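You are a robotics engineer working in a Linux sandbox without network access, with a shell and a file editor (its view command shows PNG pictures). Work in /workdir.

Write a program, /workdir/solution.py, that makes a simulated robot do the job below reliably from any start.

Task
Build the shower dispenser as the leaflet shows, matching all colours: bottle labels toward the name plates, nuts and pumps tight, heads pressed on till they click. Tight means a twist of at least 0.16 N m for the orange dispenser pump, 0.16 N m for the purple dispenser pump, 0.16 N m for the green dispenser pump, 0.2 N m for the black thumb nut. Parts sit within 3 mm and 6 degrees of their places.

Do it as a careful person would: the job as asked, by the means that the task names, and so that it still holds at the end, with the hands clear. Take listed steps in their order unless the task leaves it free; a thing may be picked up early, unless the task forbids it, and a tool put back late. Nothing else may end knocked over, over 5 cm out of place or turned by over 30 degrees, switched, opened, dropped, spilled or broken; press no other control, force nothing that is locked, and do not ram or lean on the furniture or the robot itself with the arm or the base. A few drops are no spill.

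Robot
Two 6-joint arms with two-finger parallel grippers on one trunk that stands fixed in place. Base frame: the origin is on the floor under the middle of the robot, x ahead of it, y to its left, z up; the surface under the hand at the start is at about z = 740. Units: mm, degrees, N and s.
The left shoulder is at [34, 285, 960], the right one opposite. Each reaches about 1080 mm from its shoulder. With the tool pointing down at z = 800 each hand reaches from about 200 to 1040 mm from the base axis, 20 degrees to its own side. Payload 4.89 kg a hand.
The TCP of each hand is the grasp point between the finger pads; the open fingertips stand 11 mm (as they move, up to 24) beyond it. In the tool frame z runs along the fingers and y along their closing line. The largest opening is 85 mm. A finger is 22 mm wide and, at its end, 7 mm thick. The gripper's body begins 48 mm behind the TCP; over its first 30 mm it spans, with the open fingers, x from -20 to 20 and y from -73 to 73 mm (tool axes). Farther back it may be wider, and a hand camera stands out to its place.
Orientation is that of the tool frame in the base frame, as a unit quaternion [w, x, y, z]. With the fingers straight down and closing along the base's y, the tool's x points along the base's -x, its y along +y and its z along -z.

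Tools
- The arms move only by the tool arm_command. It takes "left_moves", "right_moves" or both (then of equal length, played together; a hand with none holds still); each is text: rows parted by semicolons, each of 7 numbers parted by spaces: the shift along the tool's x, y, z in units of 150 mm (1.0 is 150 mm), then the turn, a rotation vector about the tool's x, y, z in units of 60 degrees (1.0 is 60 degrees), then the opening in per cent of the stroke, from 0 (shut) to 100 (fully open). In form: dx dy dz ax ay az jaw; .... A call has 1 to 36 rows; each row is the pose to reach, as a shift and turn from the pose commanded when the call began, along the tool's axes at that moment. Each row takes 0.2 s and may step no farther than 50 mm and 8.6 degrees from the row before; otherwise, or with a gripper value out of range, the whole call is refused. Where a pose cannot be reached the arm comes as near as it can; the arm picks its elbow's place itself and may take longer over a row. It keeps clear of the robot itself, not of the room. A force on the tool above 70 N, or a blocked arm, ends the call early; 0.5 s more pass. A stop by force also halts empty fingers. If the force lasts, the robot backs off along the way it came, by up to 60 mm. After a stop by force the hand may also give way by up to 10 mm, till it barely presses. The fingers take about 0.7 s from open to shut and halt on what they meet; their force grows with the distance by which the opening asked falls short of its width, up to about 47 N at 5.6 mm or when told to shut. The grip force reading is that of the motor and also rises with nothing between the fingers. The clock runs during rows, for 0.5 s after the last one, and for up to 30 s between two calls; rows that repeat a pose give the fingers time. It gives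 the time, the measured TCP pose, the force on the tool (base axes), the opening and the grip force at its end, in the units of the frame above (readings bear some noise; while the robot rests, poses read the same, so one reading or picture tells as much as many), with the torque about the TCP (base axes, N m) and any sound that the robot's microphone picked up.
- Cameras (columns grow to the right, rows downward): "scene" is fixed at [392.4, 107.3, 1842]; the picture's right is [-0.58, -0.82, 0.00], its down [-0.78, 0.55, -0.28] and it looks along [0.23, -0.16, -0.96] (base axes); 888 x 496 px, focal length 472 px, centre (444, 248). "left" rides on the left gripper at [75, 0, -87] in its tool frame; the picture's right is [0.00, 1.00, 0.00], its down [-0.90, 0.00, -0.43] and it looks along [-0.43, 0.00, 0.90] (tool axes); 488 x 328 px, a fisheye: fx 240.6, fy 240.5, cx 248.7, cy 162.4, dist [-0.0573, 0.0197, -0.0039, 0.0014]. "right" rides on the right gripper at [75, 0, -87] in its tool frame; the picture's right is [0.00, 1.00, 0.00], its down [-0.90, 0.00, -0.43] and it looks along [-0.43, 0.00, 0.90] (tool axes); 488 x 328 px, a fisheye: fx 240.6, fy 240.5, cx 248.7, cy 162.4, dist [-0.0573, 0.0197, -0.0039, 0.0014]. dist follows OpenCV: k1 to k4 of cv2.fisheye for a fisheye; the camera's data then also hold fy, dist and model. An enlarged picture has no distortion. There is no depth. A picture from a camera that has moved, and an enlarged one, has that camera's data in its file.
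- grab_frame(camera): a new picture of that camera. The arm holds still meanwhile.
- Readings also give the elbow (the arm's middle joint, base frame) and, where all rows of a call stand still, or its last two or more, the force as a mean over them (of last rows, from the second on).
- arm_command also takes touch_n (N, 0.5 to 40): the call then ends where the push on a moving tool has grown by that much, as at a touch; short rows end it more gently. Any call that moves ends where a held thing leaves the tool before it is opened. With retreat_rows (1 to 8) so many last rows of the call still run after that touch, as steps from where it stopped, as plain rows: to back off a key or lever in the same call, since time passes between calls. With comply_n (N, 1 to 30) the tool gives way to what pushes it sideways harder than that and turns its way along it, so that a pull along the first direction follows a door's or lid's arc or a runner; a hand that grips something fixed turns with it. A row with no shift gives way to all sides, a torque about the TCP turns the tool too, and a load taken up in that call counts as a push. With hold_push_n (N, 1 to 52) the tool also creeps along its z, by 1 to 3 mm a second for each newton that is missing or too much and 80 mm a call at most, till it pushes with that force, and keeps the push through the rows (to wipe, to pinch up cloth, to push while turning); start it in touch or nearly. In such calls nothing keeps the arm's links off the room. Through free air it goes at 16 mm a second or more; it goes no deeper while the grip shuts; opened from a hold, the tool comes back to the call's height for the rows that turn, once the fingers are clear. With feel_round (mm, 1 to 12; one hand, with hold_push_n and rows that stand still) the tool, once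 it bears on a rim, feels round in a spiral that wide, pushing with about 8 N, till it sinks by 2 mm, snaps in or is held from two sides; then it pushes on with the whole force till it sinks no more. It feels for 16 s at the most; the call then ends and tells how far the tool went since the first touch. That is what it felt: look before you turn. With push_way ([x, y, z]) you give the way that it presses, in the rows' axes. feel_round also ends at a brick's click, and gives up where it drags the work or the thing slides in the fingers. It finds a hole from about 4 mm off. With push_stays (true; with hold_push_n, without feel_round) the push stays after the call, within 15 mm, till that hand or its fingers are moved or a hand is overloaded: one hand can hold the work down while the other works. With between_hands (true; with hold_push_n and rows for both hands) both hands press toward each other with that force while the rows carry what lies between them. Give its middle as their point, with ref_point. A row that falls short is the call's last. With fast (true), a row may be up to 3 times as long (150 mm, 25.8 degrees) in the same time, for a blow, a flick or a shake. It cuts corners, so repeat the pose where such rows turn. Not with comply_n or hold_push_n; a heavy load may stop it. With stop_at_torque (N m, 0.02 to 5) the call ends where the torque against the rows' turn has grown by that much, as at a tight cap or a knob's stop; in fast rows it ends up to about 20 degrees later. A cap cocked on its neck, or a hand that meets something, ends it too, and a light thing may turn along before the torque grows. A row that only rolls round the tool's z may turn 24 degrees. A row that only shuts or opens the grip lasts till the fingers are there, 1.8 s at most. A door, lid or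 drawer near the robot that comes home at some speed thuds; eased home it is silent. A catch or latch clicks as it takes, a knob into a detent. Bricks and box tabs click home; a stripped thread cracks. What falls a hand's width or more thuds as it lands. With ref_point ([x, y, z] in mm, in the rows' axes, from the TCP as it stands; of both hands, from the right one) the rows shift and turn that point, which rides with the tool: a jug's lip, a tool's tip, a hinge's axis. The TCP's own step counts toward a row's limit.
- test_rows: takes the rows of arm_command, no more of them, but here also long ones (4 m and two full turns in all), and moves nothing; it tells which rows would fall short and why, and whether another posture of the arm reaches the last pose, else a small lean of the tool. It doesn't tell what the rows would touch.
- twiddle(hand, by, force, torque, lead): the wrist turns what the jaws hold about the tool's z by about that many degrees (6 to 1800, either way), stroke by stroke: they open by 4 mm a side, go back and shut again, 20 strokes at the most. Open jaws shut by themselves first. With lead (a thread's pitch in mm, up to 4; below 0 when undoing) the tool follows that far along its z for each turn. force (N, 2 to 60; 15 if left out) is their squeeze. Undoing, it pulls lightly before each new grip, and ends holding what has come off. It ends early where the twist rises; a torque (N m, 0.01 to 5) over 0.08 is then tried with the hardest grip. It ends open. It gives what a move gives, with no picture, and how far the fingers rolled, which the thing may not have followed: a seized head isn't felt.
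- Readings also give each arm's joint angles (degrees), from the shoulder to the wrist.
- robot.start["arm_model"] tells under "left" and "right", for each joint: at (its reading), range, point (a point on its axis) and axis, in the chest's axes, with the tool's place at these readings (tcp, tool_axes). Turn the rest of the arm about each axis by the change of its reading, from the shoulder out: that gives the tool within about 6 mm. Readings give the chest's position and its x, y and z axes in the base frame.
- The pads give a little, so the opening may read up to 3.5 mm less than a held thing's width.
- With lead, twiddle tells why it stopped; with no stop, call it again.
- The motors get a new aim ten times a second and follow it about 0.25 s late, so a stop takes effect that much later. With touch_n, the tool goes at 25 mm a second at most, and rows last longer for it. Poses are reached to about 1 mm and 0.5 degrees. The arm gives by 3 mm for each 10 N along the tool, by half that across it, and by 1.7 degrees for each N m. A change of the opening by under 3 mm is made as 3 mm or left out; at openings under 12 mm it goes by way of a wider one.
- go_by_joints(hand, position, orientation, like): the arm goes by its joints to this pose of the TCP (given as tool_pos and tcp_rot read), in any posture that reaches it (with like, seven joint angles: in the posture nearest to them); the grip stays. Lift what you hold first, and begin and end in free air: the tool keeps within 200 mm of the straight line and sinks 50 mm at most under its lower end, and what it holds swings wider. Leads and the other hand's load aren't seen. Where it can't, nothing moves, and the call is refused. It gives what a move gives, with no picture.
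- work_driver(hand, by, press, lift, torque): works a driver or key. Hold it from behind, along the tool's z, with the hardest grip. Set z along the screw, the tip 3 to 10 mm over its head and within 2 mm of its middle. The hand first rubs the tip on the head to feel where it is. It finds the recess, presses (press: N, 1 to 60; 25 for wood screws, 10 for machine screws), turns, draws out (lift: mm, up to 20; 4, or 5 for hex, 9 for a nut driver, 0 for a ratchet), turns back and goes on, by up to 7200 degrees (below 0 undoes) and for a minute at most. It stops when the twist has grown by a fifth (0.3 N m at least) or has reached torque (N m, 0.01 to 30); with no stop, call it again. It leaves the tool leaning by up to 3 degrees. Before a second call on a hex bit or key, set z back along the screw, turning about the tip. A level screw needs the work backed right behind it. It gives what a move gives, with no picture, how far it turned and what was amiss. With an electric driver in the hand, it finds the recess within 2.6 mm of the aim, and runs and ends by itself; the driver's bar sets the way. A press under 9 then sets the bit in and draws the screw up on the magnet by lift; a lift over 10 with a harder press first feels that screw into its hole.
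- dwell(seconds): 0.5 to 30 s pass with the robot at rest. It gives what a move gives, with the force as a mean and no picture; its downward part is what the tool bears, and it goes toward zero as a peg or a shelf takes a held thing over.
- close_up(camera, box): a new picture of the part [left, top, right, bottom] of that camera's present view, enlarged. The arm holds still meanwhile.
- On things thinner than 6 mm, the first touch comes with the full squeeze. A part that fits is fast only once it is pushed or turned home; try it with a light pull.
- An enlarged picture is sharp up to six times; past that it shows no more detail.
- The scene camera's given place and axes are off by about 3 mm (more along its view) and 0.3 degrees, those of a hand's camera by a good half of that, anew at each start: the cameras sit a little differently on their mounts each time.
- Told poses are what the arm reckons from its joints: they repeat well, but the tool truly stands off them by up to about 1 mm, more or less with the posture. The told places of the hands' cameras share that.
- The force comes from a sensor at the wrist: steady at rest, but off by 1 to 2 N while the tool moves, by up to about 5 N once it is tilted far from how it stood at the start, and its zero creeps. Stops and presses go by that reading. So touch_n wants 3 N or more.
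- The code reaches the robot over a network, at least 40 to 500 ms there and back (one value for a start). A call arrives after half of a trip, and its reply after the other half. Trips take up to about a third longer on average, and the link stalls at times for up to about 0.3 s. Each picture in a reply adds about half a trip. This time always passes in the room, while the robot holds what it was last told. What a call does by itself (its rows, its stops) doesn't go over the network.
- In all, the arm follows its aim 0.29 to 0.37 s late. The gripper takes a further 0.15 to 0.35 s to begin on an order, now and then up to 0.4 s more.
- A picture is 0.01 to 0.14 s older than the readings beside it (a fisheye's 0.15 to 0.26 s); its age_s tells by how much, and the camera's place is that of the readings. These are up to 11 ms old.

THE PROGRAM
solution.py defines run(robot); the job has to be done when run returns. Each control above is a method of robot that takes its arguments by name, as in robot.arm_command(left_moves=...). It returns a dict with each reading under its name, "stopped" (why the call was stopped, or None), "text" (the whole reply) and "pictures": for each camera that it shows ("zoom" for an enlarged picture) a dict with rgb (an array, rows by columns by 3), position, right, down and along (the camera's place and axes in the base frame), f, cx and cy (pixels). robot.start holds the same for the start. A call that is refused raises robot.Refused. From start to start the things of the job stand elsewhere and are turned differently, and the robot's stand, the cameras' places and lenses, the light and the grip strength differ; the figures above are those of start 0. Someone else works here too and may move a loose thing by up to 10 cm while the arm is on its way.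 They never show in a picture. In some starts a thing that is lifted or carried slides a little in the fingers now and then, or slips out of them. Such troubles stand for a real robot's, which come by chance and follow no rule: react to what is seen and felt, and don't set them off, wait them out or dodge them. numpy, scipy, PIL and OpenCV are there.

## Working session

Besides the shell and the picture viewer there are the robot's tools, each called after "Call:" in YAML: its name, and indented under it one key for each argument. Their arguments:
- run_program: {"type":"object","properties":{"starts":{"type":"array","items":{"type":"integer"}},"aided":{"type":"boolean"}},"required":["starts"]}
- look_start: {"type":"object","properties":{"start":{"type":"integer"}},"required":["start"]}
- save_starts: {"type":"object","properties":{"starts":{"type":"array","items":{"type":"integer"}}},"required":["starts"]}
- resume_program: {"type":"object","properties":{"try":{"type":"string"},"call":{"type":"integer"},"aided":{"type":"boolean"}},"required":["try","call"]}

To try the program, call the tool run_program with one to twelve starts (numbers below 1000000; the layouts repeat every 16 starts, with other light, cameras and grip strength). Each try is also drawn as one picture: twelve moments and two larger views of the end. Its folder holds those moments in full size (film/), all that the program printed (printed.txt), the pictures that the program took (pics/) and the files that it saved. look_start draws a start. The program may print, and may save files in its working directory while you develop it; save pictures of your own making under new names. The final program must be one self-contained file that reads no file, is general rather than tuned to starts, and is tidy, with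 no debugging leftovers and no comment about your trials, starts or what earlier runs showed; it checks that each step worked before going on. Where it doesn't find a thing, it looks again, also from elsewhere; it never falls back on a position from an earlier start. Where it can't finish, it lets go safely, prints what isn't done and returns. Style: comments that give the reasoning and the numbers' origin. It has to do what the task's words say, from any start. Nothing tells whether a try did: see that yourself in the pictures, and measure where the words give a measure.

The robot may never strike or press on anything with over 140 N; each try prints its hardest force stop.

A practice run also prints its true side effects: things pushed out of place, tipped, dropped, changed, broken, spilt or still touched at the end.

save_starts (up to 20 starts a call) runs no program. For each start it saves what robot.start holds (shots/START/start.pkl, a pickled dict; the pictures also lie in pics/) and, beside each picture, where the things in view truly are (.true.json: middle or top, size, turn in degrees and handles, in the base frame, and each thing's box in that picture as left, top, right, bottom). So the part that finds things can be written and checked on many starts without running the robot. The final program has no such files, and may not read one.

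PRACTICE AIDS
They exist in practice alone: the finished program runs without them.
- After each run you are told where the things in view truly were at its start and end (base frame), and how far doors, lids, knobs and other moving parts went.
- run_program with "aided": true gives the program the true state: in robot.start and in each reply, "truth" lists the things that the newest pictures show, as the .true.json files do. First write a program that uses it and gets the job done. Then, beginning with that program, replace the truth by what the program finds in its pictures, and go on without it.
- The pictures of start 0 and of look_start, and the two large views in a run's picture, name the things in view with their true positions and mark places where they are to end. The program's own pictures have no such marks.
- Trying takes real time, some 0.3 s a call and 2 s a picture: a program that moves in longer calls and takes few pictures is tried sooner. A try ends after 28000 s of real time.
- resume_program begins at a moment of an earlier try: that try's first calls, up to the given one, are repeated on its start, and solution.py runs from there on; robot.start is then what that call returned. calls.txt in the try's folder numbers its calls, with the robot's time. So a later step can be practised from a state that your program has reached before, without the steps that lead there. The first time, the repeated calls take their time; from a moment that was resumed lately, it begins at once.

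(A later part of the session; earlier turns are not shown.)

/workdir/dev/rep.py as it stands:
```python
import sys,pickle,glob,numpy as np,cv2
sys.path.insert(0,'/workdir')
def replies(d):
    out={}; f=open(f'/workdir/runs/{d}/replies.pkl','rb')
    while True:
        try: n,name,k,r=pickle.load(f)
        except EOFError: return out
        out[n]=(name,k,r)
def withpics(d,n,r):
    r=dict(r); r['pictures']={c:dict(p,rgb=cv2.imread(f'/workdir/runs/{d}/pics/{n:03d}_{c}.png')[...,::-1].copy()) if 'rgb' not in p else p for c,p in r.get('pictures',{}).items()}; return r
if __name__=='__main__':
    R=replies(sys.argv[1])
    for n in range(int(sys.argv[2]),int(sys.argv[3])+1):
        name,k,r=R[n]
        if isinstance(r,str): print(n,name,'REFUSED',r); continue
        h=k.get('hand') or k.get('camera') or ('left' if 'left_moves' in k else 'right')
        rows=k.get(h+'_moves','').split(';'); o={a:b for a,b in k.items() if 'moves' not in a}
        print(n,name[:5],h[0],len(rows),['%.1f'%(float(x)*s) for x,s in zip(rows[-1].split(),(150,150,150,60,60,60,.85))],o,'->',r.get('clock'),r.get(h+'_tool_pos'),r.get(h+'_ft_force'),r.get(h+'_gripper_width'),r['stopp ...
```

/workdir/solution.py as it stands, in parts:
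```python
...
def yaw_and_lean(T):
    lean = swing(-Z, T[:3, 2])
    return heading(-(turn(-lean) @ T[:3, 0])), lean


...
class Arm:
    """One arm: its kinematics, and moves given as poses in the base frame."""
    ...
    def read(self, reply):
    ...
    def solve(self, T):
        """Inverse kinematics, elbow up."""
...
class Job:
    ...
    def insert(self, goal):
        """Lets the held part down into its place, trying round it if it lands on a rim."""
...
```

```bash
cd /workdir/runs; sed -n 1,200p 011_start26/dev.txt | awk '$1>=105 && $1<=335' | grep -v "recognise [a-z]*-" | cut -c1-200
```

```text
 105    242    . arm_ l [780.7, 17.2, 839.7] F [0.7, -3.7, 1.1] w 44.0 
 105    242 lower -0.3
 112    257 inspect orange bottle: high 1.5 turned 0.1 ora-bottle (780.6 19.2 816.1) yaw -179.7 tilt 0.2 | err (0.6 0.2 2.1) dyaw 0.3 ttilt 0 sup 0.72 paint [0.81, 0.94]
 112    257 ===== purple bottle
 116    264 measure left pur-bottle (618.6 305.0 809.6) yaw 74.2 tilt 0.0 | err (0.6 1.0 0.6) dyaw 0.2 ttilt 0 sup 0.69
 116    264 plan left w 44 open 60 tip (0.0 0.0 63.0) yaw/lean -16 0 -> 90 0
 120    273 measure_seat (782.0 -38.9 754.6) yaw -179.8 vs nominal (0.0 0.0 0.0) sup 0.83
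 126    285 watch w 44.0  sup 0.54 pur-bottle (619.2 304.7 809.6) yaw 74.0 tilt 0.3 | err (1.2 -0.3 0.6) dyaw 0.0 ttilt 1
 127    289    . arm_ l [710.8, 109.1, 984.8] F [0.0, 0.0, 0.1] w 0.0 heard: thud
 127    289   ! carry the left arm was stopped: stopped in row 15 (left hand): the held thing left the tool; the commanded pose is now the measured one
 129    293 ===== green bottle
 137    310 measure left gre-bottle (894.4 334.5 809.6) yaw 23.7 tilt 0.0 | err (0.4 1.5 0.6) dyaw -0.3 ttilt 0 sup 0.71
 137    310 plan left w 44 open 60 tip (0.0 3.9 63.5) yaw/lean -66 15 -> 90 15
 141    318 measure_seat (781.8 -97.6 754.6) yaw -179.9 vs nominal (0.0 0.0 0.0) sup 0.82
 147    332 watch w 44.0  sup 0.52 gre-bottle (894.8 333.2 809.6) yaw 24.1 tilt 0.3 | err (-0.2 0.2 0.6) dyaw 0.1 ttilt 1
 148    337    . arm_ l [825.9, 70.5, 984.4] F [0.4, -0.3, 0.3] w 0.0 heard: thud
 148    337   ! carry the left arm was stopped: stopped in row 22 (left hand): the held thing left the tool; the commanded pose is now the measured one
 150    340 ===== purple bottle
 168    382 survey loose 13 missing [] cpu 3.9
 172    389 measure left pur-bottle (672.6 263.4 771.5) yaw -37.2 tilt 88.6 | err (0.6 1.4 0.5) dyaw -131.2 ttilt 90 sup 0.56
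 172    389 plan none
 172    389 plan left w 22.5 open 38.5 tip (0.6 0.9 103.7) yaw/lean 39 51 -> -1 45
 173    396    . arm_ l [709.2, 338.4, 921.3] F [1.8, -0.3, -0.6] w 39.2 the left forearm leant on something, up to 32 N|stops so far: 1
 173    396   ! pick the left arm was stopped: stopped in row 25 (left hand): the arm was blocked; the commanded pose is now the measured one
 173    396   ! rearrange the left arm was stopped: stopped in row 25 (left hand): the arm was blocked; the commanded pose is now the measured one
 173    396 ===== green bottle
 174    400    . arm_ l [783.8, 238.5, 1001.2] F [-0.1, 0.2, -0.2] w 85.1 the left forearm leant on something, up to 23 N|stops so far: 1
 176    404    . arm_ l [798.4, 25.7, 999.2] F [-0.1, 0.5, 0.2] w 85.1 stops so far: 1
 177    404 measure left gre-bottle (852.2 114.2 809.6) yaw 105.3 tilt 0.0 | err (0.2 2.2 0.6) dyaw 0.3 ttilt 0 sup 0.68
 177    404 plan none
 177    404 plan left w 44 open 60 tip (0.0 -3.9 63.5) yaw/lean 15 15 -> -30 15
 178    412    . arm_ l [832.5, 108.0, 904.6] F [-0.2, 0.2, 0.0] w 60.5 stops so far: 1
 180    413    . arm_ l [833.5, 107.3, 904.6] F [-0.1, 0.3, 0.0] w 60.5 stops so far: 1
 181    417    . arm_ l [851.3, 113.2, 834.5] F [-0.2, 0.4, -0.1] w 60.5 stops so far: 1
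 182    420    . arm_ l [851.2, 113.0, 834.9] F [-0.2, 0.3, 0.0] w 44.5 stops so far: 1
 183    420 watch w 44.5  sup 0.60 gre-bottle (852.9 113.5 809.6) yaw 104.7 tilt 0.3 | err (0.9 0.5 0.6) dyaw -0.3 ttilt 1
 184    422    . arm_ l [851.8, 113.0, 966.6] F [0.4, 0.5, -0.5] w 1.1 stops so far: 1
 184    422   ! carry the left arm was stopped: stopped in row 4 (left hand): the held thing left the tool; the commanded pose is now the measured one
 184    422   ! put_down the left arm was stopped: stopped in row 4 (left hand): the held thing left the tool; the commanded pose is now the measured one
 184    422   ! rearrange the left arm was stopped: stopped in row 4 (left hand): the held thing left the tool; the commanded pose is now the measured one
 185    424    . arm_ l [851.7, 113.0, 966.9] F [0.0, 0.7, -0.1] w 53.5 stops so far: 1
 186    425    . arm_ l [833.2, 107.9, 1037.4] F [0.2, 0.2, -0.4] w 53.5 stops so far: 1
 186    425 ===== purple bottle
 187    428    . arm_ l [685.0, 151.2, 949.4] F [0.4, -0.3, -0.1] w 85.1 stops so far: 1
 189    431    . arm_ l [685.2, 395.5, 948.8] F [-0.2, -0.4, -0.2] w 85.1 stops so far: 1
 191    437    . arm_ l [829.7, 262.7, 929.2] F [0.1, 0.2, 0.8] w 85.1 stops so far: 1
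 192    437 measure left pur-bottle (672.5 262.9 773.4) yaw -37.6 tilt 90.4 | err (0.5 0.9 2.4) dyaw -131.6 ttilt 90 sup 0.67
 192    437 plan none
 192    437 plan left w 22.5 open 38.5 tip (1.5 5.4 103.3) yaw/lean 46 47 -> -16 45
 193    443    . arm_ l [718.8, 337.8, 809.9] F [1.6, 0.1, -0.1] w 38.9 stops so far: 1
 195    445    . arm_ l [718.8, 339.9, 810.3] F [1.9, -0.4, 0.0] w 38.9 stops so far: 1
 196    448    . arm_ l [707.5, 313.9, 784.0] F [1.9, 0.6, 0.2] w 38.9 stops so far: 1
 197    450    . arm_ l [707.5, 313.9, 784.1] F [2.0, -0.1, 0.1] w 21.6 stops so far: 1
 198    450 watch w 21.6  sup 0.68 pur-bottle (672.9 264.4 773.3) yaw -37.4 tilt 90.4 | err (0.9 2.4 2.3) dyaw 101.6 ttilt 90
 199    456    . arm_ l [615.5, 253.7, 1019.7] F [0.4, 1.6, -1.5] w 21.6 stops so far: 1
 200    456 watch w 21.6 SLIP (1.0 0.8) (2.1) sup 0.71 pur-bottle (628.4 250.1 958.1) yaw -90.0 tilt 2.4 | err (0.4 0.1 1.1) dyaw 1.0 ttilt 0
 201    458    . arm_ l [609.8, 255.2, 1019.9] F [0.7, 1.2, -1.6] w 21.6 stops so far: 1
 202    465    . arm_ l [609.8, 254.9, 880.5] F [0.3, 1.1, -1.0] w 21.6 stops so far: 1
 203    467    . arm_ l [610.4, 254.8, 872.8] F [0.7, 1.6, -0.6] w 21.6 stops so far: 1
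 203    467 lower 2.2
 204    469    . arm_ l [610.4, 254.8, 872.8] F [0.4, 1.4, -0.7] w 31.6 stops so far: 1
 205    470    . arm_ l [583.1, 262.0, 898.1] F [0.4, 1.2, -0.9] w 31.6 stops so far: 1
 205    470 ===== purple bottle
 206    474    . arm_ l [630.1, 372.9, 1002.5] F [-0.3, -0.3, 0.0] w 84.8 stops so far: 1
 208    478    . arm_ l [630.7, 128.3, 1002.7] F [-0.1, 0.4, 0.0] w 84.8 stops so far: 1
 209    478 measure left pur-bottle (628.7 251.1 809.6) yaw -89.7 tilt 0.0 | err (0.7 1.1 0.6) dyaw 1.3 ttilt 0 sup 0.70
 209    478 plan left w 44 open 60 tip (0.0 0.0 63.0) yaw/lean 0 0 -> -90 0
 210    481    . arm_ l [760.1, 128.2, 1111.3] F [-0.3, -0.2, 0.2] w 84.8 stops so far: 1
 212    485    . arm_ l [639.4, -163.6, 1083.7] F [-0.4, 1.0, -0.1] w 84.8 stops so far: 1
 213    485 measure_seat (781.5 -39.6 754.6) yaw -179.9 vs nominal (0.0 0.0 0.0) sup 0.82
 214    489    . arm_ l [631.1, 251.6, 906.8] F [-0.3, -0.2, 0.2] w 59.9 stops so far: 1
 216    491    . arm_ l [628.3, 250.3, 906.7] F [-0.2, -0.1, 0.1] w 59.9 stops so far: 1
 217    495    . arm_ l [627.8, 251.0, 834.5] F [-0.1, -0.1, 0.2] w 59.9 stops so far: 1
 218    498    . arm_ l [627.7, 251.0, 834.7] F [0.1, -0.1, 0.5] w 44.0 stops so far: 1
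 219    498 watch w 44.0  sup 0.62 pur-bottle (628.4 251.0 809.6) yaw -90.7 tilt 0.1 | err (1.4 0.0 0.6) dyaw 0.3 ttilt 0
 220    503    . arm_ l [781.3, -39.4, 983.3] F [0.0, 0.0, -0.5] w 44.0 stops so far: 1
 221    503 watch w 44.0  sup 0.66 pur-bottle (781.2 -40.1 958.2) yaw 180.0 tilt 0.2 | err (0.2 -1.1 0.2) dyaw 0.0 ttilt 1
 222    505    . arm_ l [782.3, -38.8, 983.5] F [-0.2, 0.1, -0.2] w 44.0 stops so far: 1
 223    511    . arm_ l [781.2, -39.4, 849.9] F [-0.8, -1.9, 0.3] w 44.0 stops so far: 1
 224    514    . arm_ l [781.3, -39.5, 839.9] F [-0.5, -1.0, 0.7] w 44.0 stops so far: 1
 224    514 lower 0.2
 225    516    . arm_ l [781.3, -39.6, 839.9] F [0.2, -0.3, 0.1] w 52.9 stops so far: 1
 226    517    . arm_ l [780.8, -38.7, 911.9] F [0.0, 0.0, 0.2] w 52.9 stops so far: 1
 227    522    . arm_ l [330.0, 369.2, 1099.2] F [0.1, -0.3, 0.2] w 85.1 stops so far: 1
 228    527    . arm_ r [786.1, -161.4, 1005.0] F [0.9, 0.3, 0.6] w 85.1 stops so far: 1
 230    532    . arm_ r [820.2, -47.3, 1029.5] F [0.4, 0.1, 0.2] w 85.1 stops so far: 1
 231    532 inspect purple bottle: high 0.0 turned 0.1 pur-bottle (781.4 -38.1 814.6) yaw -179.8 tilt 0.3 | err (0.4 0.9 0.6) dyaw 0.2 ttilt 0 sup 0.71 paint [0.88, 0.89]
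 231    532 ===== green bottle
 232    536    . arm_ r [724.8, -188.7, 1089.2] F [-0.9, 0.3, 0.3] w 85.1 stops so far: 1
 234    540    . arm_ r [724.1, -439.9, 1090.1] F [-0.4, 0.0, 0.4] w 85.1 stops so far: 1
 236    544    . arm_ r [330.4, -368.0, 1100.2] F [0.8, 0.2, 0.0] w 85.1 stops so far: 1
 237    548    . arm_ l [726.0, 112.1, 1088.6] F [0.0, -0.1, 0.3] w 85.1 stops so far: 1
 239    551    . arm_ l [726.3, 361.0, 1090.6] F [0.4, -0.3, 0.5] w 85.1 stops so far: 1
 241    557    . arm_ l [875.2, 227.2, 952.9] F [-0.1, -0.5, 0.2] w 85.1 stops so far: 1
 243    561    . arm_ l [801.6, 74.5, 954.5] F [-0.1, -0.2, 0.4] w 85.1 stops so far: 1
 244    561 survey loose 12 missing [] cpu 3.2
 245    565    . arm_ l [746.8, 121.4, 999.3] F [-0.1, -0.4, 0.6] w 85.1 stops so far: 1
 247    568    . arm_ l [883.7, 208.2, 1024.9] F [0.0, -0.6, 0.3] w 85.1 stops so far: 1
 249    575    . arm_ l [919.3, 295.9, 950.1] F [0.5, -0.6, -0.4] w 85.1 stops so far: 1
 250    577    . arm_ l [924.1, 302.8, 943.9] F [0.5, 0.2, -0.2] w 85.1 stops so far: 1
 251    577 measure left gre-bottle (869.8 115.8 809.6) yaw 103.6 tilt 0.0 | err (0.8 1.8 0.6) dyaw 0.6 ttilt 0 sup 0.71
 251    577 plan none
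 251    577 plan left w 44 open 60 tip (0.0 0.0 63.0) yaw/lean 14 0 -> -0 0
 252    583    . arm_ l [868.1, 116.0, 906.8] F [0.1, 0.2, 0.4] w 60.5 stops so far: 1
 254    585    . arm_ l [870.3, 115.4, 907.3] F [0.1, -0.2, 0.4] w 60.5 stops so far: 1
 255    589    . arm_ l [870.0, 114.8, 833.9] F [-0.4, 0.1, 0.5] w 60.5 stops so far: 1
 256    592    . arm_ l [870.0, 114.8, 834.1] F [-0.4, -0.2, 0.5] w 44.0 stops so far: 1
 257    592 watch w 44.0  sup 0.59 gre-bottle (870.3 115.0 809.6) yaw 103.3 tilt 0.3 | err (1.3 -0.0 0.6) dyaw 0.3 ttilt 0
 258    595    . arm_ l [624.0, 170.4, 983.2] F [0.1, 0.3, -0.2] w 44.0 stops so far: 1
 259    595 watch w 44.0  sup 0.66 gre-bottle (624.4 170.4 958.7) yaw 90.2 tilt 0.1 | err (1.4 0.4 0.7) dyaw 0.2 ttilt 1
 260    597    . arm_ l [625.2, 170.9, 983.1] F [-0.3, 0.1, -0.2] w 44.0 stops so far: 1
 261    604    . arm_ l [624.5, 171.1, 844.4] F [-0.3, -0.1, -0.5] w 44.0 stops so far: 1
 262    607    . arm_ l [625.3, 170.1, 834.0] F [-0.4, -0.2, 0.5] w 44.0 stops so far: 1
 262    607 lower -0.1
 263    609    . arm_ l [625.3, 170.1, 834.0] F [-0.2, -0.2, 0.1] w 53.5 stops so far: 1
 264    610    . arm_ l [624.8, 170.4, 906.4] F [0.0, 0.3, 0.0] w 53.5 stops so far: 1
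 264    610 ===== green bottle
 265    614    . arm_ l [631.4, 292.0, 998.8] F [-0.3, -0.6, 0.2] w 85.1 stops so far: 1
 267    617    . arm_ l [629.5, 48.1, 1000.7] F [-0.5, 0.1, 0.2] w 85.1 stops so far: 1
 268    617 measure left gre-bottle (625.0 170.8 809.6) yaw 90.5 tilt 0.0 | err (1.0 0.8 0.6) dyaw 0.5 ttilt 0 sup 0.69
 268    617 plan right w 44 open 60 tip (0.0 0.0 63.0) yaw/lean 0 0 -> 90 0
 269    622    . arm_ l [330.3, 369.6, 1101.0] F [0.1, -0.3, 0.5] w 85.1 stops so far: 1
 270    626    . arm_ r [640.7, -93.2, 1111.8] F [-0.1, -0.2, 0.4] w 85.1 stops so far: 1
 272    630    . arm_ r [658.1, 101.2, 1083.1] F [1.9, 1.2, 1.0] w 85.1 stops so far: 1
 273    630 measure_seat (779.6 -96.9 754.6) yaw 180.0 vs nominal (0.0 0.0 0.0) sup 0.82
 274    635    . arm_ r [624.2, 170.0, 906.5] F [0.2, 0.8, 0.9] w 60.5 stops so far: 1
 276    636    . arm_ r [625.2, 170.7, 906.7] F [0.1, 0.3, 0.4] w 60.5 stops so far: 1
 277    640    . arm_ r [624.3, 171.4, 834.7] F [0.1, 0.2, 0.5] w 60.5 stops so far: 1
 278    643    . arm_ r [624.2, 171.4, 834.9] F [0.1, 0.2, 0.6] w 44.5 stops so far: 1
 279    643 watch w 44.5  sup 0.53 gre-bottle (624.4 171.4 809.6) yaw 89.2 tilt 0.0 | err (0.4 0.4 0.6) dyaw -0.8 ttilt 1
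 280    648    . arm_ r [780.8, -96.5, 984.7] F [0.3, 0.6, -0.4] w 44.5 stops so far: 1
 281    648 watch w 44.5  sup 0.56 gre-bottle (780.9 -96.3 959.4) yaw 179.8 tilt 0.2 | err (-0.1 0.7 0.4) dyaw -0.2 ttilt 1
 282    650    . arm_ r [779.5, -97.7, 984.8] F [0.6, 0.6, 0.0] w 44.5 stops so far: 1
 283    657    . arm_ r [778.9, -97.1, 849.9] F [0.6, 0.3, 0.2] w 44.0 stops so far: 1
 284    660    . arm_ r [779.3, -96.8, 839.6] F [0.3, -0.1, 1.4] w 44.0 stops so far: 1
 284    660 lower -0.3
 285    661    . arm_ r [779.3, -96.8, 839.6] F [0.5, 0.1, 0.7] w 52.9 stops so far: 1
 286    663    . arm_ r [780.2, -97.2, 911.6] F [0.3, -0.2, 0.7] w 52.9 stops so far: 1
 287    665    . arm_ r [817.8, -89.9, 1030.0] F [0.0, 0.7, 0.5] w 85.1 stops so far: 1
 289    669    . arm_ r [711.5, 26.8, 1004.6] F [0.9, 0.3, 0.4] w 85.1 stops so far: 1
 290    669 inspect green bottle: high -0.1 turned 0.4 gre-bottle (779.9 -96.7 814.5) yaw -179.6 tilt 0.4 | err (0.9 0.3 0.5) dyaw 0.4 ttilt 0 sup 0.72 paint [0.84, 0.69]
 290    669 ===== right spacer
 291    674    . arm_ r [329.0, -369.5, 1100.1] F [0.8, 0.7, 0.8] w 85.1 stops so far: 1
 292    678    . arm_ l [753.9, 222.9, 953.8] F [-0.3, 0.0, 0.7] w 85.1 stops so far: 1
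 294    682    . arm_ l [847.2, 141.7, 931.7] F [-0.3, -0.4, 0.4] w 85.1 stops so far: 1
 295    682 measure left -spacer (735.5 190.2 797.1) yaw 44.6 tilt 0.0 | err (0.5 0.2 1.1) ttilt 0 sup 0.59
 295    682 plan left w 15 open 31 tip (1.0 -3.8 69.5) yaw/lean -30 15 -> -75 15 cpu 2.8
 296    687    . arm_ l [788.6, -13.7, 946.9] F [-0.1, 0.3, 0.6] w 85.1 stops so far: 1
 298    690    . arm_ l [746.5, -139.2, 953.6] F [-0.2, 0.6, 0.3] w 85.1 stops so far: 1
 299    690 measure_seat (781.2 -143.2 754.6) yaw -0.0 vs nominal (1.5 -0.3 0.0) sup 0.80
 300    695    . arm_ l [723.4, 197.4, 884.4] F [-0.2, 0.2, 0.2] w 30.8 stops so far: 1
 302    697    . arm_ l [723.2, 196.2, 884.5] F [-0.5, -0.1, 0.1] w 30.8 stops so far: 1
 303    700    . arm_ l [733.5, 190.8, 842.2] F [-0.5, -0.1, 0.4] w 30.8 stops so far: 1
 304    701    . arm_ l [733.5, 190.8, 842.3] F [-0.2, 0.1, 0.3] w 14.0 stops so far: 1
 305    701 watch w 14.0  sup 0.75 -spacer (735.4 189.9 797.1) yaw 47.5 tilt 0.1 | err (1.4 -0.1 1.1) ttilt 0
 306    706    . arm_ l [781.3, -142.2, 1011.2] F [-0.1, 0.1, 0.1] w 14.0 stops so far: 1
 307    706 watch w 14.0  sup 0.73 -spacer (781.8 -143.9 966.0) yaw -0.0 tilt 0.3 | err (-0.2 -0.9 1.0) ttilt 0
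 308    708    . arm_ l [781.1, -141.2, 1011.6] F [0.1, -0.2, -0.2] w 14.0 stops so far: 1
 309    715    . arm_ l [780.4, -142.4, 857.0] F [-0.3, -0.3, -0.4] w 14.0 stops so far: 1
```

```bash
cd /workdir/runs; sed -n 1,200p 011_start16/dev.txt | awk '$1>=228 && $1<=320' | cut -c1-200 | head -40; cd ../dev; python3 rep.py 011_start16 293 304
```

```text
 232    516 measure_seat (681.6 -90.3 848.9) yaw -0.0 vs nominal (0.0 0.0 0.0) sup 0.80
 238    526 watch w 40.2  sup 0.81 -bar (540.1 -90.3 764.9) yaw -0.2 tilt 0.4 | err (0.1 -0.3 -0.1) dyaw -0.2 ttilt 0
 239    527    . arm_ r [540.0, -90.9, 907.1] F [0.4, -0.7, -1.4] w 14.8 
 239    527   ! carry the right arm was stopped: stopped in row 4 (right hand): the held thing left the tool; the commanded pose is now the measured one
 241    530 ===== lock bar
 254    555 measure left -bar (540.7 -89.6 764.9) yaw -0.3 tilt 0.0 | err (0.7 0.4 -0.1) dyaw -0.3 ttilt 0 sup 0.85
 258    563 recognise bla-nut (463.5 23.3 751.2) yaw 161.4 tilt 54.3 | err (0.5 0.3 0.2) ttilt 54 sup 0.66 cpu 2.1
 258    563 survey loose 8 missing ['pur-head'] cpu 4.5
 262    572 measure left -bar (540.7 -89.7 764.9) yaw -0.3 tilt 0.0 | err (0.7 0.3 -0.1) dyaw -0.3 ttilt 0 sup 0.85
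 262    572 plan right w 40 open 56 tip (0.0 0.0 1.0) yaw/lean 90 0 -> 90 0
 267    585 measure_seat (681.6 -90.3 848.9) yaw -0.0 vs nominal (0.0 0.0 0.0) sup 0.80
 273    595 watch w 40.2  sup 0.81 -bar (540.1 -90.2 764.9) yaw -0.4 tilt 0.1 | err (0.1 -0.2 -0.1) dyaw -0.4 ttilt 0
 275    598 watch w 40.2  sup 0.75 -bar (682.2 -90.8 902.5) yaw -0.4 tilt 0.2 | err (0.2 0.2 -0.5) dyaw -0.4 ttilt 0
 278    605    . arm_ r [681.4, -90.2, 872.4] F [-0.4, -0.2, 0.0] w 40.2 
 278    605 lower -0.1
 284    614 inspect lock bar: high -0.0 turned -0.1 -bar (682.4 -89.5 852.9) yaw -0.1 tilt 0.8 | err (1.4 0.5 -0.1) dyaw -0.1 ttilt 0 sup 0.85 paint 
 284    614 ===== left nut
 289    627 recognise bla-nut (463.4 23.2 751.0) yaw 153.0 tilt 54.2 | err (0.4 0.2 -0.0) ttilt 54 sup 0.65
 289    627 measure left bla-nut (463.4 23.2 751.0) yaw 153.0 tilt 54.2 | err (0.4 0.2 -0.0) ttilt 54 sup 0.65 cpu 2.1
 289    627 plan left w 26 open 42 tip (-5.6 -2.2 3.0) yaw/lean -5 54 -> 22 0
 293    636 measure_seat (681.1 14.2 856.9) yaw -0.0 vs nominal (-0.5 0.5 0.0) sup 0.69
 294    639    . arm_ l [430.0, 25.6, 788.0] F [1.1, -0.2, 1.8] w 42.1 left hand out of reach, approached as far as the arm can: row 14 (row 14: the arm would meet the robot's body; short by 5.0 mm an
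 295    640    . arm_ l [429.8, 25.6, 786.6] F [1.1, 0.2, 1.6] w 42.1 left hand out of reach, approached as far as the arm can: row 1 (row 1: the arm would meet the robot's body; short by 5.0 mm and 0
 297    641    . arm_ l [430.7, 24.9, 785.6] F [1.3, -0.3, 1.5] w 42.1 left hand out of reach, approached as far as the arm can: row 1 (row 1: the arm would meet the robot's body; short by 3.0 mm and 
 298    642    . arm_ l [430.7, 24.9, 785.7] F [1.2, -0.2, 1.6] w 42.1 left hand out of reach, approached as far as the arm can: row 1 (row 1: the arm would meet the robot's body; short by 29.0 mm and
 299    644   ! watch the fingers stand at 0.0 mm, not on the part
 299    644   ! pick the fingers stand at 0.0 mm, not on the part
 301    647 ===== right nut
 301    647   ! measure no way for the left arm
 301    647 ===== left nut
 301    647   ! measure no way for the left arm
 301    647 ===== right nut
 301    647   ! measure no way for the left arm
 301    647 ===== left nut
 301    647   ! measure no way for the left arm
 301    647 ===== right nut
 301    647   ! measure no way for the left arm
 301    647 ===== left nut
 301    647   ! measure no way for the left arm
 301    647 ===== right nut
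293 close l 1 [] {'camera': 'left', 'box': [111, 74, 193, 163]} -> None None None None 
294 arm_c l 16 ['282.8', '-65.0', '163.9', '2.3', '-54.2', '4.5', '42.0'] {} -> 639.4 [430.0, 25.6, 788.0] [1.1, -0.2, 1.8] 42.1 
295 arm_c l 3 ['4.4', '0.6', '2.8', '-0.0', '0.0', '0.1', '42.0'] {} -> 640.2 [429.8, 25.6, 786.6] [1.1, 0.2, 1.6] 42.1 
296 close l 1 [] {'camera': 'left', 'box': [202, 119, 298, 213]} -> None None None None 
297 arm_c l 3 ['1.5', '-1.2', '4.5', '-2.4', '0.0', '-1.6', '42.0'] {} -> 641.3 [430.7, 24.9, 785.6] [1.3, -0.3, 1.5] 42.1 
298 arm_c l 3 ['1.2', '0.1', '29.1', '-1.6', '-0.0', '-1.2', '42.0'] {'touch_n': 5.0} -> 642.2 [430.7, 24.9, 785.7] [1.2, -0.2, 1.6] 42.1 
299 arm_c l 2 ['0.0', '0.0', '0.0', '0.0', '0.0', '0.0', '0.0'] {} -> 644.0 [430.7, 24.9, 785.7] [0.9, -0.4, 1.4] 0.0 
300 arm_c l 2 ['0.0', '0.0', '0.0', '0.0', '0.0', '0.0', '35.0'] {} -> 645.7 [430.6, 24.9, 785.6] [1.1, 0.0, 1.3] 34.7 
301 arm_c l 3 ['0.0', '0.0', '-26.0', '0.0', '0.0', '0.0', '35.0'] {} -> 647.0 [409.7, 26.1, 801.3] [1.2, -0.4, 1.0] 34.7 Traceback (most recent call last):
  File "/workdir/dev/rep.py", line 14, in <module>
    name,k,r=R[n]
             ~^^^
KeyError: 302
```

```bash
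cd /workdir/dev; cat > /tmp/fk.py <<'E'
import sys; sys.path.insert(0,'/workdir/dev'); sys.path.insert(0,'/workdir')
from rep import *
from solution import *
np.set_printoptions(precision=0,suppress=True,linewidth=200)
class Rb: pass
def show(d,ns,side):
    R=replies(d); rb=Rb(); rb.start=R[0][2]; a=Arm(rb,side)
    for n in ns:
        r=R[n][2]; a.read(r); p=a.solve(a.T)
        print(n,r[side+'_tool_pos'],yaw_and_lean(a.T),r[side+'_joint angles'],'elbow',r[side+'_elbow'],'spare',p.spare)
        print(p.balls.round().tolist() if p.balls is not None else None)
        print([l for l in r['text'].split('\n') if not l.startswith(('left_','right_','chest'))])
    return R
R=show('011_start26',[172-1,173,174,193,196],'left')
for t in R[172][2]['truth']: print(t['name'],t['centre'],t['size'])
show('011_start16',[294,298,301],'left'); show('011_start18',[596,602],'right')
E
python3 /tmp/fk.py
```

```text
171 [750.5, 396.2, 949.3] (134.71619981956542, array([-0.,  0.,  0.])) [-9.2, 29.8, 0.0, 80.7, 110.3, 90.0, 125.5] elbow [269.9, 447.1, 1328.9] spare 15.734950424543012
[[751.0, 396.0, 1121.0], [751.0, 396.0, 1191.0], [751.0, 396.0, 1216.0], [652.0, 380.0, 1192.0], [628.0, 376.0, 1192.0], [631.0, 513.0, 1192.0], [540.0, 498.0, 1226.0], [450.0, 483.0, 1260.0], [359.0, 469.0, 1295.0], [269.0, 454.0, 1329.0]]
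['clock: 388.6', "left joints allow a turn about the tool's z of: [300.0, -50.0]"]
173 [709.2, 338.4, 921.3] (38.274627475609215, array([-50.,  10.,   0.])) [-19.7, 35.7, 0.0, 81.3, 84.4, 48.3, 5.9] elbow [295.9, 496.9, 1304.9] spare 5.686790720381918
[[736.0, 469.0, 1029.0], [747.0, 523.0, 1073.0], [751.0, 542.0, 1089.0], [668.0, 495.0, 1127.0], [648.0, 487.0, 1141.0], [622.0, 621.0, 1127.0], [540.0, 591.0, 1172.0], [458.0, 562.0, 1216.0], [376.0, 533.0, 1261.0], [294.0, 503.0, 1305.0]]
['clock: 395.6', "left joints allow a turn about the tool's z of: [180.0, -170.0]", 'the left forearm leant on something, up to 32 N', 'stops so far: 1', 'stopped in row 25 (left hand): the arm was blocked; the commanded pose is now the measured one']
174 [783.8, 238.5, 1001.2] (45.28380018043459, array([-0., -0.,  0.])) [3.7, 35.4, 0.0, 63.9, 99.5, 89.9, 49.0] elbow [305.0, 396.9, 1306.0] spare 11.173754623949625
[[783.0, 239.0, 1173.0], [783.0, 239.0, 1243.0], [783.0, 239.0, 1268.0], [683.0, 245.0, 1243.0], [658.0, 247.0, 1243.0], [692.0, 379.0, 1243.0], [596.0, 385.0, 1259.0], [499.0, 392.0, 1275.0], [403.0, 398.0, 1290.0], [306.0, 404.0, 1306.0]]
['clock: 399.7', "left joints allow a turn about the tool's z of: [220.0, -120.0]", 'the left forearm leant on something, up to 23 N', 'stops so far: 1']
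193 [718.8, 337.8, 809.9] (45.57633862710759, array([-43.,  19.,   0.])) [-16.7, 47.6, 0.0, 75.6, 87.9, 56.4, 17.9] elbow [362.0, 503.0, 1246.9] spare 7.912998319778959
[[771.0, 453.0, 927.0], [792.0, 500.0, 974.0], [799.0, 516.0, 991.0], [714.0, 476.0, 1032.0], [694.0, 470.0, 1047.0], [675.0, 605.0, 1032.0], [596.0, 581.0, 1086.0], [518.0, 557.0, 1139.0], [439.0, 534.0, 1193.0], [361.0, 510.0, 1246.0]]
['clock: 443.3', "left joints allow a turn about the tool's z of: [190.0, -150.0]", 'stops so far: 1']
196 [707.5, 313.9, 784.0] (45.904105072879226, array([-44.,  19.,   0.])) [-15.3, 47.9, 0.0, 80.0, 93.8, 54.9, 19.5] elbow [365.8, 496.0, 1244.9] spare 7.489805299784049
[[757.0, 430.0, 900.0], [778.0, 478.0, 948.0], [785.0, 494.0, 965.0], [698.0, 456.0, 1004.0], [678.0, 450.0, 1018.0], [663.0, 585.0, 1004.0], [588.0, 565.0, 1064.0], [513.0, 544.0, 1124.0], [439.0, 524.0, 1185.0], [364.0, 503.0, 1245.0]]
['clock: 447.8', "left joints allow a turn about the tool's z of: [190.0, -150.0]", 'stops so far: 1']
orange dispenser bottle [780.0, 19.0, 814.0] [44.0, 44.0, 120.0]
purple dispenser bottle [672.0, 262.0, 771.0] [44.0, 44.0, 120.0]
green dispenser bottle [852.0, 112.0, 809.0] [44.0, 44.0, 120.0]
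dispenser spacer tube [735.0, 270.0, 796.0] [15.0, 15.0, 95.0]
dispenser spacer tube [735.0, 190.0, 796.0] [15.0, 15.0, 95.0]
dispenser lock bar [640.0, -40.0, 765.0] [236.0, 40.0, 8.0]
orange dispenser pump [845.0, -320.0, 809.0] [33.0, 33.0, 100.0]
orange pump head [700.0, -407.0, 758.0] [21.0, 36.0, 19.0]
purple dispenser pump [845.0, -386.0, 809.0] [33.0, 33.0, 100.0]
purple pump head [578.0, -178.0, 758.0] [21.0, 36.0, 19.0]
green dispenser pump [845.0, -254.0, 809.0] [33.0, 33.0, 100.0]
green pump head [806.0, -445.0, 749.0] [21.0, 36.0, 19.0]
black thumb nut [813.0, 230.0, 756.0] [26.0, 26.0, 14.0]
black thumb nut [648.0, -440.0, 749.0] [26.0, 26.0, 14.0]
294 [430.0, 25.6, 788.0] (-5.023855059345828, array([ -5., -54.,   0.])) [46.4, 47.2, 0.0, 131.0, 224.4, 122.3, 27.2] elbow [269.9, 190.1, 1248.9] spare 6.592174721253945
[[291.0, 38.0, 889.0], [234.0, 43.0, 930.0], [214.0, 45.0, 944.0], [187.0, 93.0, 857.0], [175.0, 106.0, 839.0], [284.0, 186.0, 857.0], [281.0, 188.0, 955.0], [279.0, 190.0, 1053.0], [277.0, 193.0, 1151.0], [275.0, 195.0, 1249.0]]
['clock: 639.4', "left hand out of reach, approached as far as the arm can: row 14 (row 14: the arm would meet the robot's body; short by 5.0 mm and 0.0 degrees)", "left joints allow a turn about the tool's z of: [200.0, -140.0]"]
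298 [430.7, 24.9, 785.7] (-4.11837185677835, array([ -4., -54.,   0.])) [46.7, 47.4, 0.0, 130.5, 223.5, 123.3, 28.3] elbow [269.0, 188.1, 1248.2] spare 6.701270624420568
[[292.0, 35.0, 886.0], [235.0, 39.0, 927.0], [215.0, 41.0, 942.0], [187.0, 90.0, 856.0], [175.0, 103.0, 838.0], [285.0, 182.0, 856.0], [282.0, 185.0, 954.0], [279.0, 187.0, 1052.0], [277.0, 190.0, 1150.0], [274.0, 193.0, 1248.0]]
['clock: 642.2', "left hand out of reach, approached as far as the arm can: row 1 (row 1: the arm would meet the robot's body; short by 29.0 mm and 2.0 degrees)", "left joints allow a turn about the tool's z of: [200.0, -140.0]"]
301 [409.7, 26.1, 801.3] (-4.11837185677835, array([ -4., -54.,   0.])) [48.8, 44.3, 0.0, 132.9, 221.8, 124.8, 30.1] elbow [249.9, 192.1, 1263.8] spare 6.219890697564869
[[271.0, 36.0, 902.0], [214.0, 40.0, 943.0], [194.0, 42.0, 958.0], [167.0, 94.0, 873.0], [155.0, 107.0, 855.0], [268.0, 182.0, 873.0], [265.0, 186.0, 971.0], [262.0, 190.0, 1069.0], [258.0, 193.0, 1166.0], [255.0, 197.0, 1264.0]]
['clock: 647.0', "left joints allow a turn about the tool's z of: [200.0, -140.0]"]
596 [464.5, -119.1, 806.7] (162.6491963826818, array([ -1., -61.,   0.])) [35.9, 50.2, 0.0, 136.9, 242.1, 121.9, -143.7] elbow [320.1, -223.1, 1231.8] spare 5.418997829842462
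[[314.0, -116.0, 890.0], [253.0, -114.0, 924.0], [231.0, -114.0, 936.0], [207.0, -148.0, 842.0], [195.0, -156.0, 822.0], [285.0, -256.0, 842.0], [295.0, -249.0, 939.0], [305.0, -242.0, 1037.0], [315.0, -235.0, 1134.0], [325.0, -228.0, 1231.0]]
['clock: 1835.9', "right hand out of reach, approached as far as the arm can: row 20 (row 20: the arm would meet the robot's body; short by 8.0 mm and 0.0 degrees)", "right joints allow a turn about the tool's z of: [310.0, -30.0]"]
602 [464.1, -119.6, 809.0] (162.89237932538478, array([ -2., -61.,   0.])) [36.3, 50.1, 0.0, 136.8, 241.9, 122.7, -144.1] elbow [319.1, -221.8, 1232.8] spare 5.418625932005698
[[314.0, -115.0, 892.0], [252.0, -113.0, 926.0], [230.0, -112.0, 938.0], [206.0, -147.0, 844.0], [194.0, -155.0, 823.0], [285.0, -255.0, 844.0], [295.0, -248.0, 941.0], [304.0, -241.0, 1038.0], [313.0, -234.0, 1136.0], [323.0, -227.0, 1233.0]]
['clock: 1852.4', "right hand out of reach, approached as far as the arm can: row 22 (row 22: the arm would meet the robot's body; short by 11.0 mm and 0.0 degrees)", "right joints allow a turn about the tool's z of: [320.0, -30.0]"]
```

View /workdir/runs/011_start26/pics/000_scene.png

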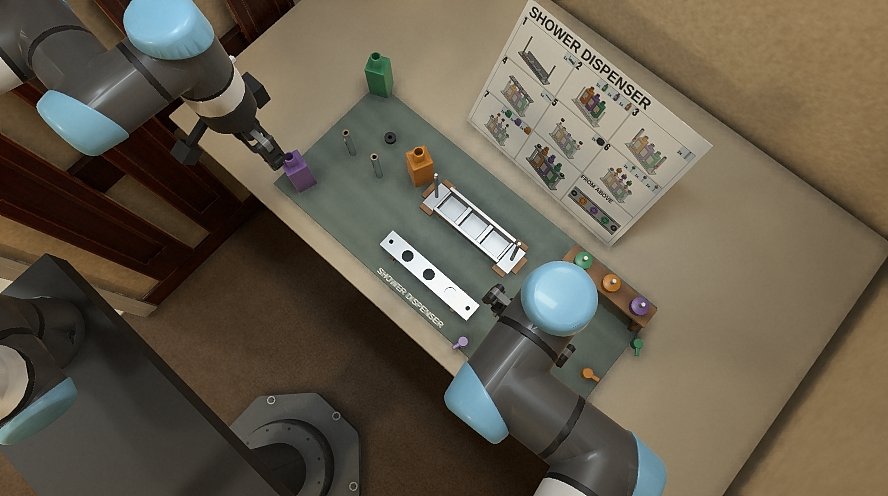

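```bash
cd /workdir/runs/011_start26; ls; ls film; ls /workdir/shots | tr '\n' ' '
```

```text
calls.txt
case_insp_0112_15.pkl
case_insp_0231_31.pkl
case_insp_0290_39.pkl
case_insp_0317_42.pkl
case_rec_0039_0.pkl
case_rec_0043_1.pkl
case_rec_0047_2.pkl
case_rec_0052_3.pkl
case_rec_0056_4.pkl
case_rec_0060_5.pkl
case_rec_0064_6.pkl
case_rec_0069_7.pkl
case_rec_0074_8.pkl
case_rec_0116_16.pkl
case_rec_0133_18.pkl
case_rec_0164_20.pkl
case_rec_0168_21.pkl
case_rec_0172_22.pkl
case_rec_0177_23.pkl
case_rec_0190_25.pkl
case_rec_0209_28.pkl
case_rec_0244_32.pkl
case_rec_0248_33.pkl
case_rec_0268_36.pkl
case_watch_0084_9.pkl
case_watch_0086_10.pkl
case_watch_0090_11.pkl
case_watch_0094_12.pkl
case_watch_0098_13.pkl
case_watch_0102_14.pkl
case_watch_0126_17.pkl
case_watch_0147_19.pkl
case_watch_0183_24.pkl
case_watch_0198_26.pkl
case_watch_0200_27.pkl
case_watch_0219_29.pkl
case_watch_0221_30.pkl
case_watch_0257_34.pkl
case_watch_0259_35.pkl
case_watch_0279_37.pkl
case_watch_0281_38.pkl
case_watch_0305_40.pkl
case_watch_0307_41.pkl
case_watch_0332_43.pkl
case_watch_0334_44.pkl
case_watch_0338_45.pkl
case_watch_0342_46.pkl
case_watch_0346_47.pkl
case_watch_0350_48.pkl
case_watch_0354_49.pkl
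case_watch_0358_50.pkl
case_watch_0362_51.pkl
case_watch_0366_52.pkl
case_watch_0370_53.pkl
case_watch_0374_54.pkl
case_watch_0378_55.pkl
case_watch_0382_56.pkl
case_watch_0386_57.pkl
case_watch_0390_58.pkl
case_watch_0395_59.pkl
case_watch_0400_60.pkl
case_watch_0404_61.pkl
case_watch_0406_62.pkl
dev.txt
film
film.png
pics
printed.txt
replies.pkl
solution.py
state_112.pkl
state_129.pkl
state_150.pkl
state_173.pkl
state_186.pkl
state_205.pkl
state_231.pkl
state_264.pkl
state_290.pkl
state_317.pkl
state_411.pkl
state_475.pkl
state_535.pkl
state_595.pkl
state_655.pkl
state_69.pkl
state_715.pkl
state_775.pkl
state_835.pkl
00_0s.png
01_50s.png
02_119s.png
03_202s.png
04_318s.png
05_495s.png
06_768s.png
07_949s.png
08_1177s.png
09_1454s.png
10_1887s.png
11_2235s.png
0 1 10 11 12 13 14 15 2 3 4 5 6 7 8 9 
```

```bash
cd /workdir/runs; grep -c "no longer there" 0{09,10,11}_*/dev.txt | grep -v ":0"; grep -h -B3 -A1 "pick it is no longer" 011_*/dev.txt | cut -c1-170; cd ../dev; cat mont.py | head -30; python3 rep.py 011_start26 24 40 | grep close; ls ../runs/011_start26/pics | grep png | sort -n | head -30 | tr '\n' ' '
```

```text
010_start1/dev.txt:1
011_start31/dev.txt:1
 314    905 measure right bla-nut (627.7 -174.3 756.4) yaw 103.8 tilt 0.0 | err (0.7 0.7 0.4) ttilt 0 sup 0.63 cpu 2.3
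 314    905 plan right w 26 open 42 tip (0.0 0.0 3.0) yaw/lean 14 0 -> -0 0
 318    915 measure_seat (730.7 -43.0 857.4) yaw -0.1 vs nominal (1.1 1.5 0.0) sup 0.66
 320    918   ! pick it is no longer there
 320    918 ===== right nut
import sys,glob
import numpy as np
from PIL import Image,ImageDraw
# usage: mont.py out cols scale files...
out,cols,sc=sys.argv[1],int(sys.argv[2]),float(sys.argv[3]); fs=sys.argv[4:]
ims=[Image.open(f).convert('RGB') for f in fs]
def br(i):
    a=np.asarray(i)/255.; a=np.clip(a/max(.3,np.percentile(a,99.5)),0,1)**.75
    return Image.fromarray((a*255).astype('uint8'))
ims=[br(i).resize((int(i.width*sc),int(i.height*sc)),Image.LANCZOS) for i in ims]
w=max(i.width for i in ims);h=max(i.height for i in ims)
M=Image.new('RGB',(w*cols,h*((len(ims)+cols-1)//cols)))
for k,(i,f) in enumerate(zip(ims,fs)):
    ImageDraw.Draw(i).text((3,3),f.split('/')[-1],fill=(255,255,0))
    M.paste(i,((k%cols)*w,(k//cols)*h))
M.save(out)
24 close r 1 [] {'camera': 'right', 'box': [154, 7, 387, 225]} -> None None None None 
26 close r 1 [] {'camera': 'right', 'box': [159, 0, 373, 237]} -> None None None None 
28 close r 1 [] {'camera': 'right', 'box': [129, 34, 367, 222]} -> None None None None 
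30 close r 1 [] {'camera': 'right', 'box': [129, 34, 367, 222]} -> None None None None 
33 close l 1 [] {'camera': 'left', 'box': [129, 34, 367, 222]} -> None None None None 
35 close l 1 [] {'camera': 'left', 'box': [129, 34, 367, 222]} -> None None None None 
37 close l 1 [] {'camera': 'left', 'box': [72, 0, 212, 143]} -> None None None None 
39 close l 1 [] {'camera': 'left', 'box': [267, 40, 409, 191]} -> None None None None 
000_left.png 000_right.png 000_scene.png 004_scene.png 007_zoom.png 009_zoom.png 013_zoom.png 016_zoom.png 019_zoom.png 023_zoom.png 026_zoom.png 030_zoom.png 033_zoom.png 036_zoom.png 039_zoom.png 041_zoom.png 045_zoom.png 048_zoom.png 050_zoom.png 053_zoom.png 055_zoom.png 058_zoom.png 060_zoom.png 063_zoom.png 067_zoom.png 070_zoom.png 072_zoom.png 075_zoom.png 077_zoom.png 080_zoom.png 
```

```bash
cd /workdir/runs; fs=""; for d in 011_start26 011_start16 011_start31 011_start21; do f=$(ls $d/pics | grep zoom.png | sort -n | sed -n 13p); fs="$fs $d/pics/$f"; done; python3 ../dev/mont.py /tmp/a.png 2 0.75 $fs; python3 -c "
from PIL import Image; print(Image.open('/tmp/a.png').size)"
```

```text
(732, 732)
```

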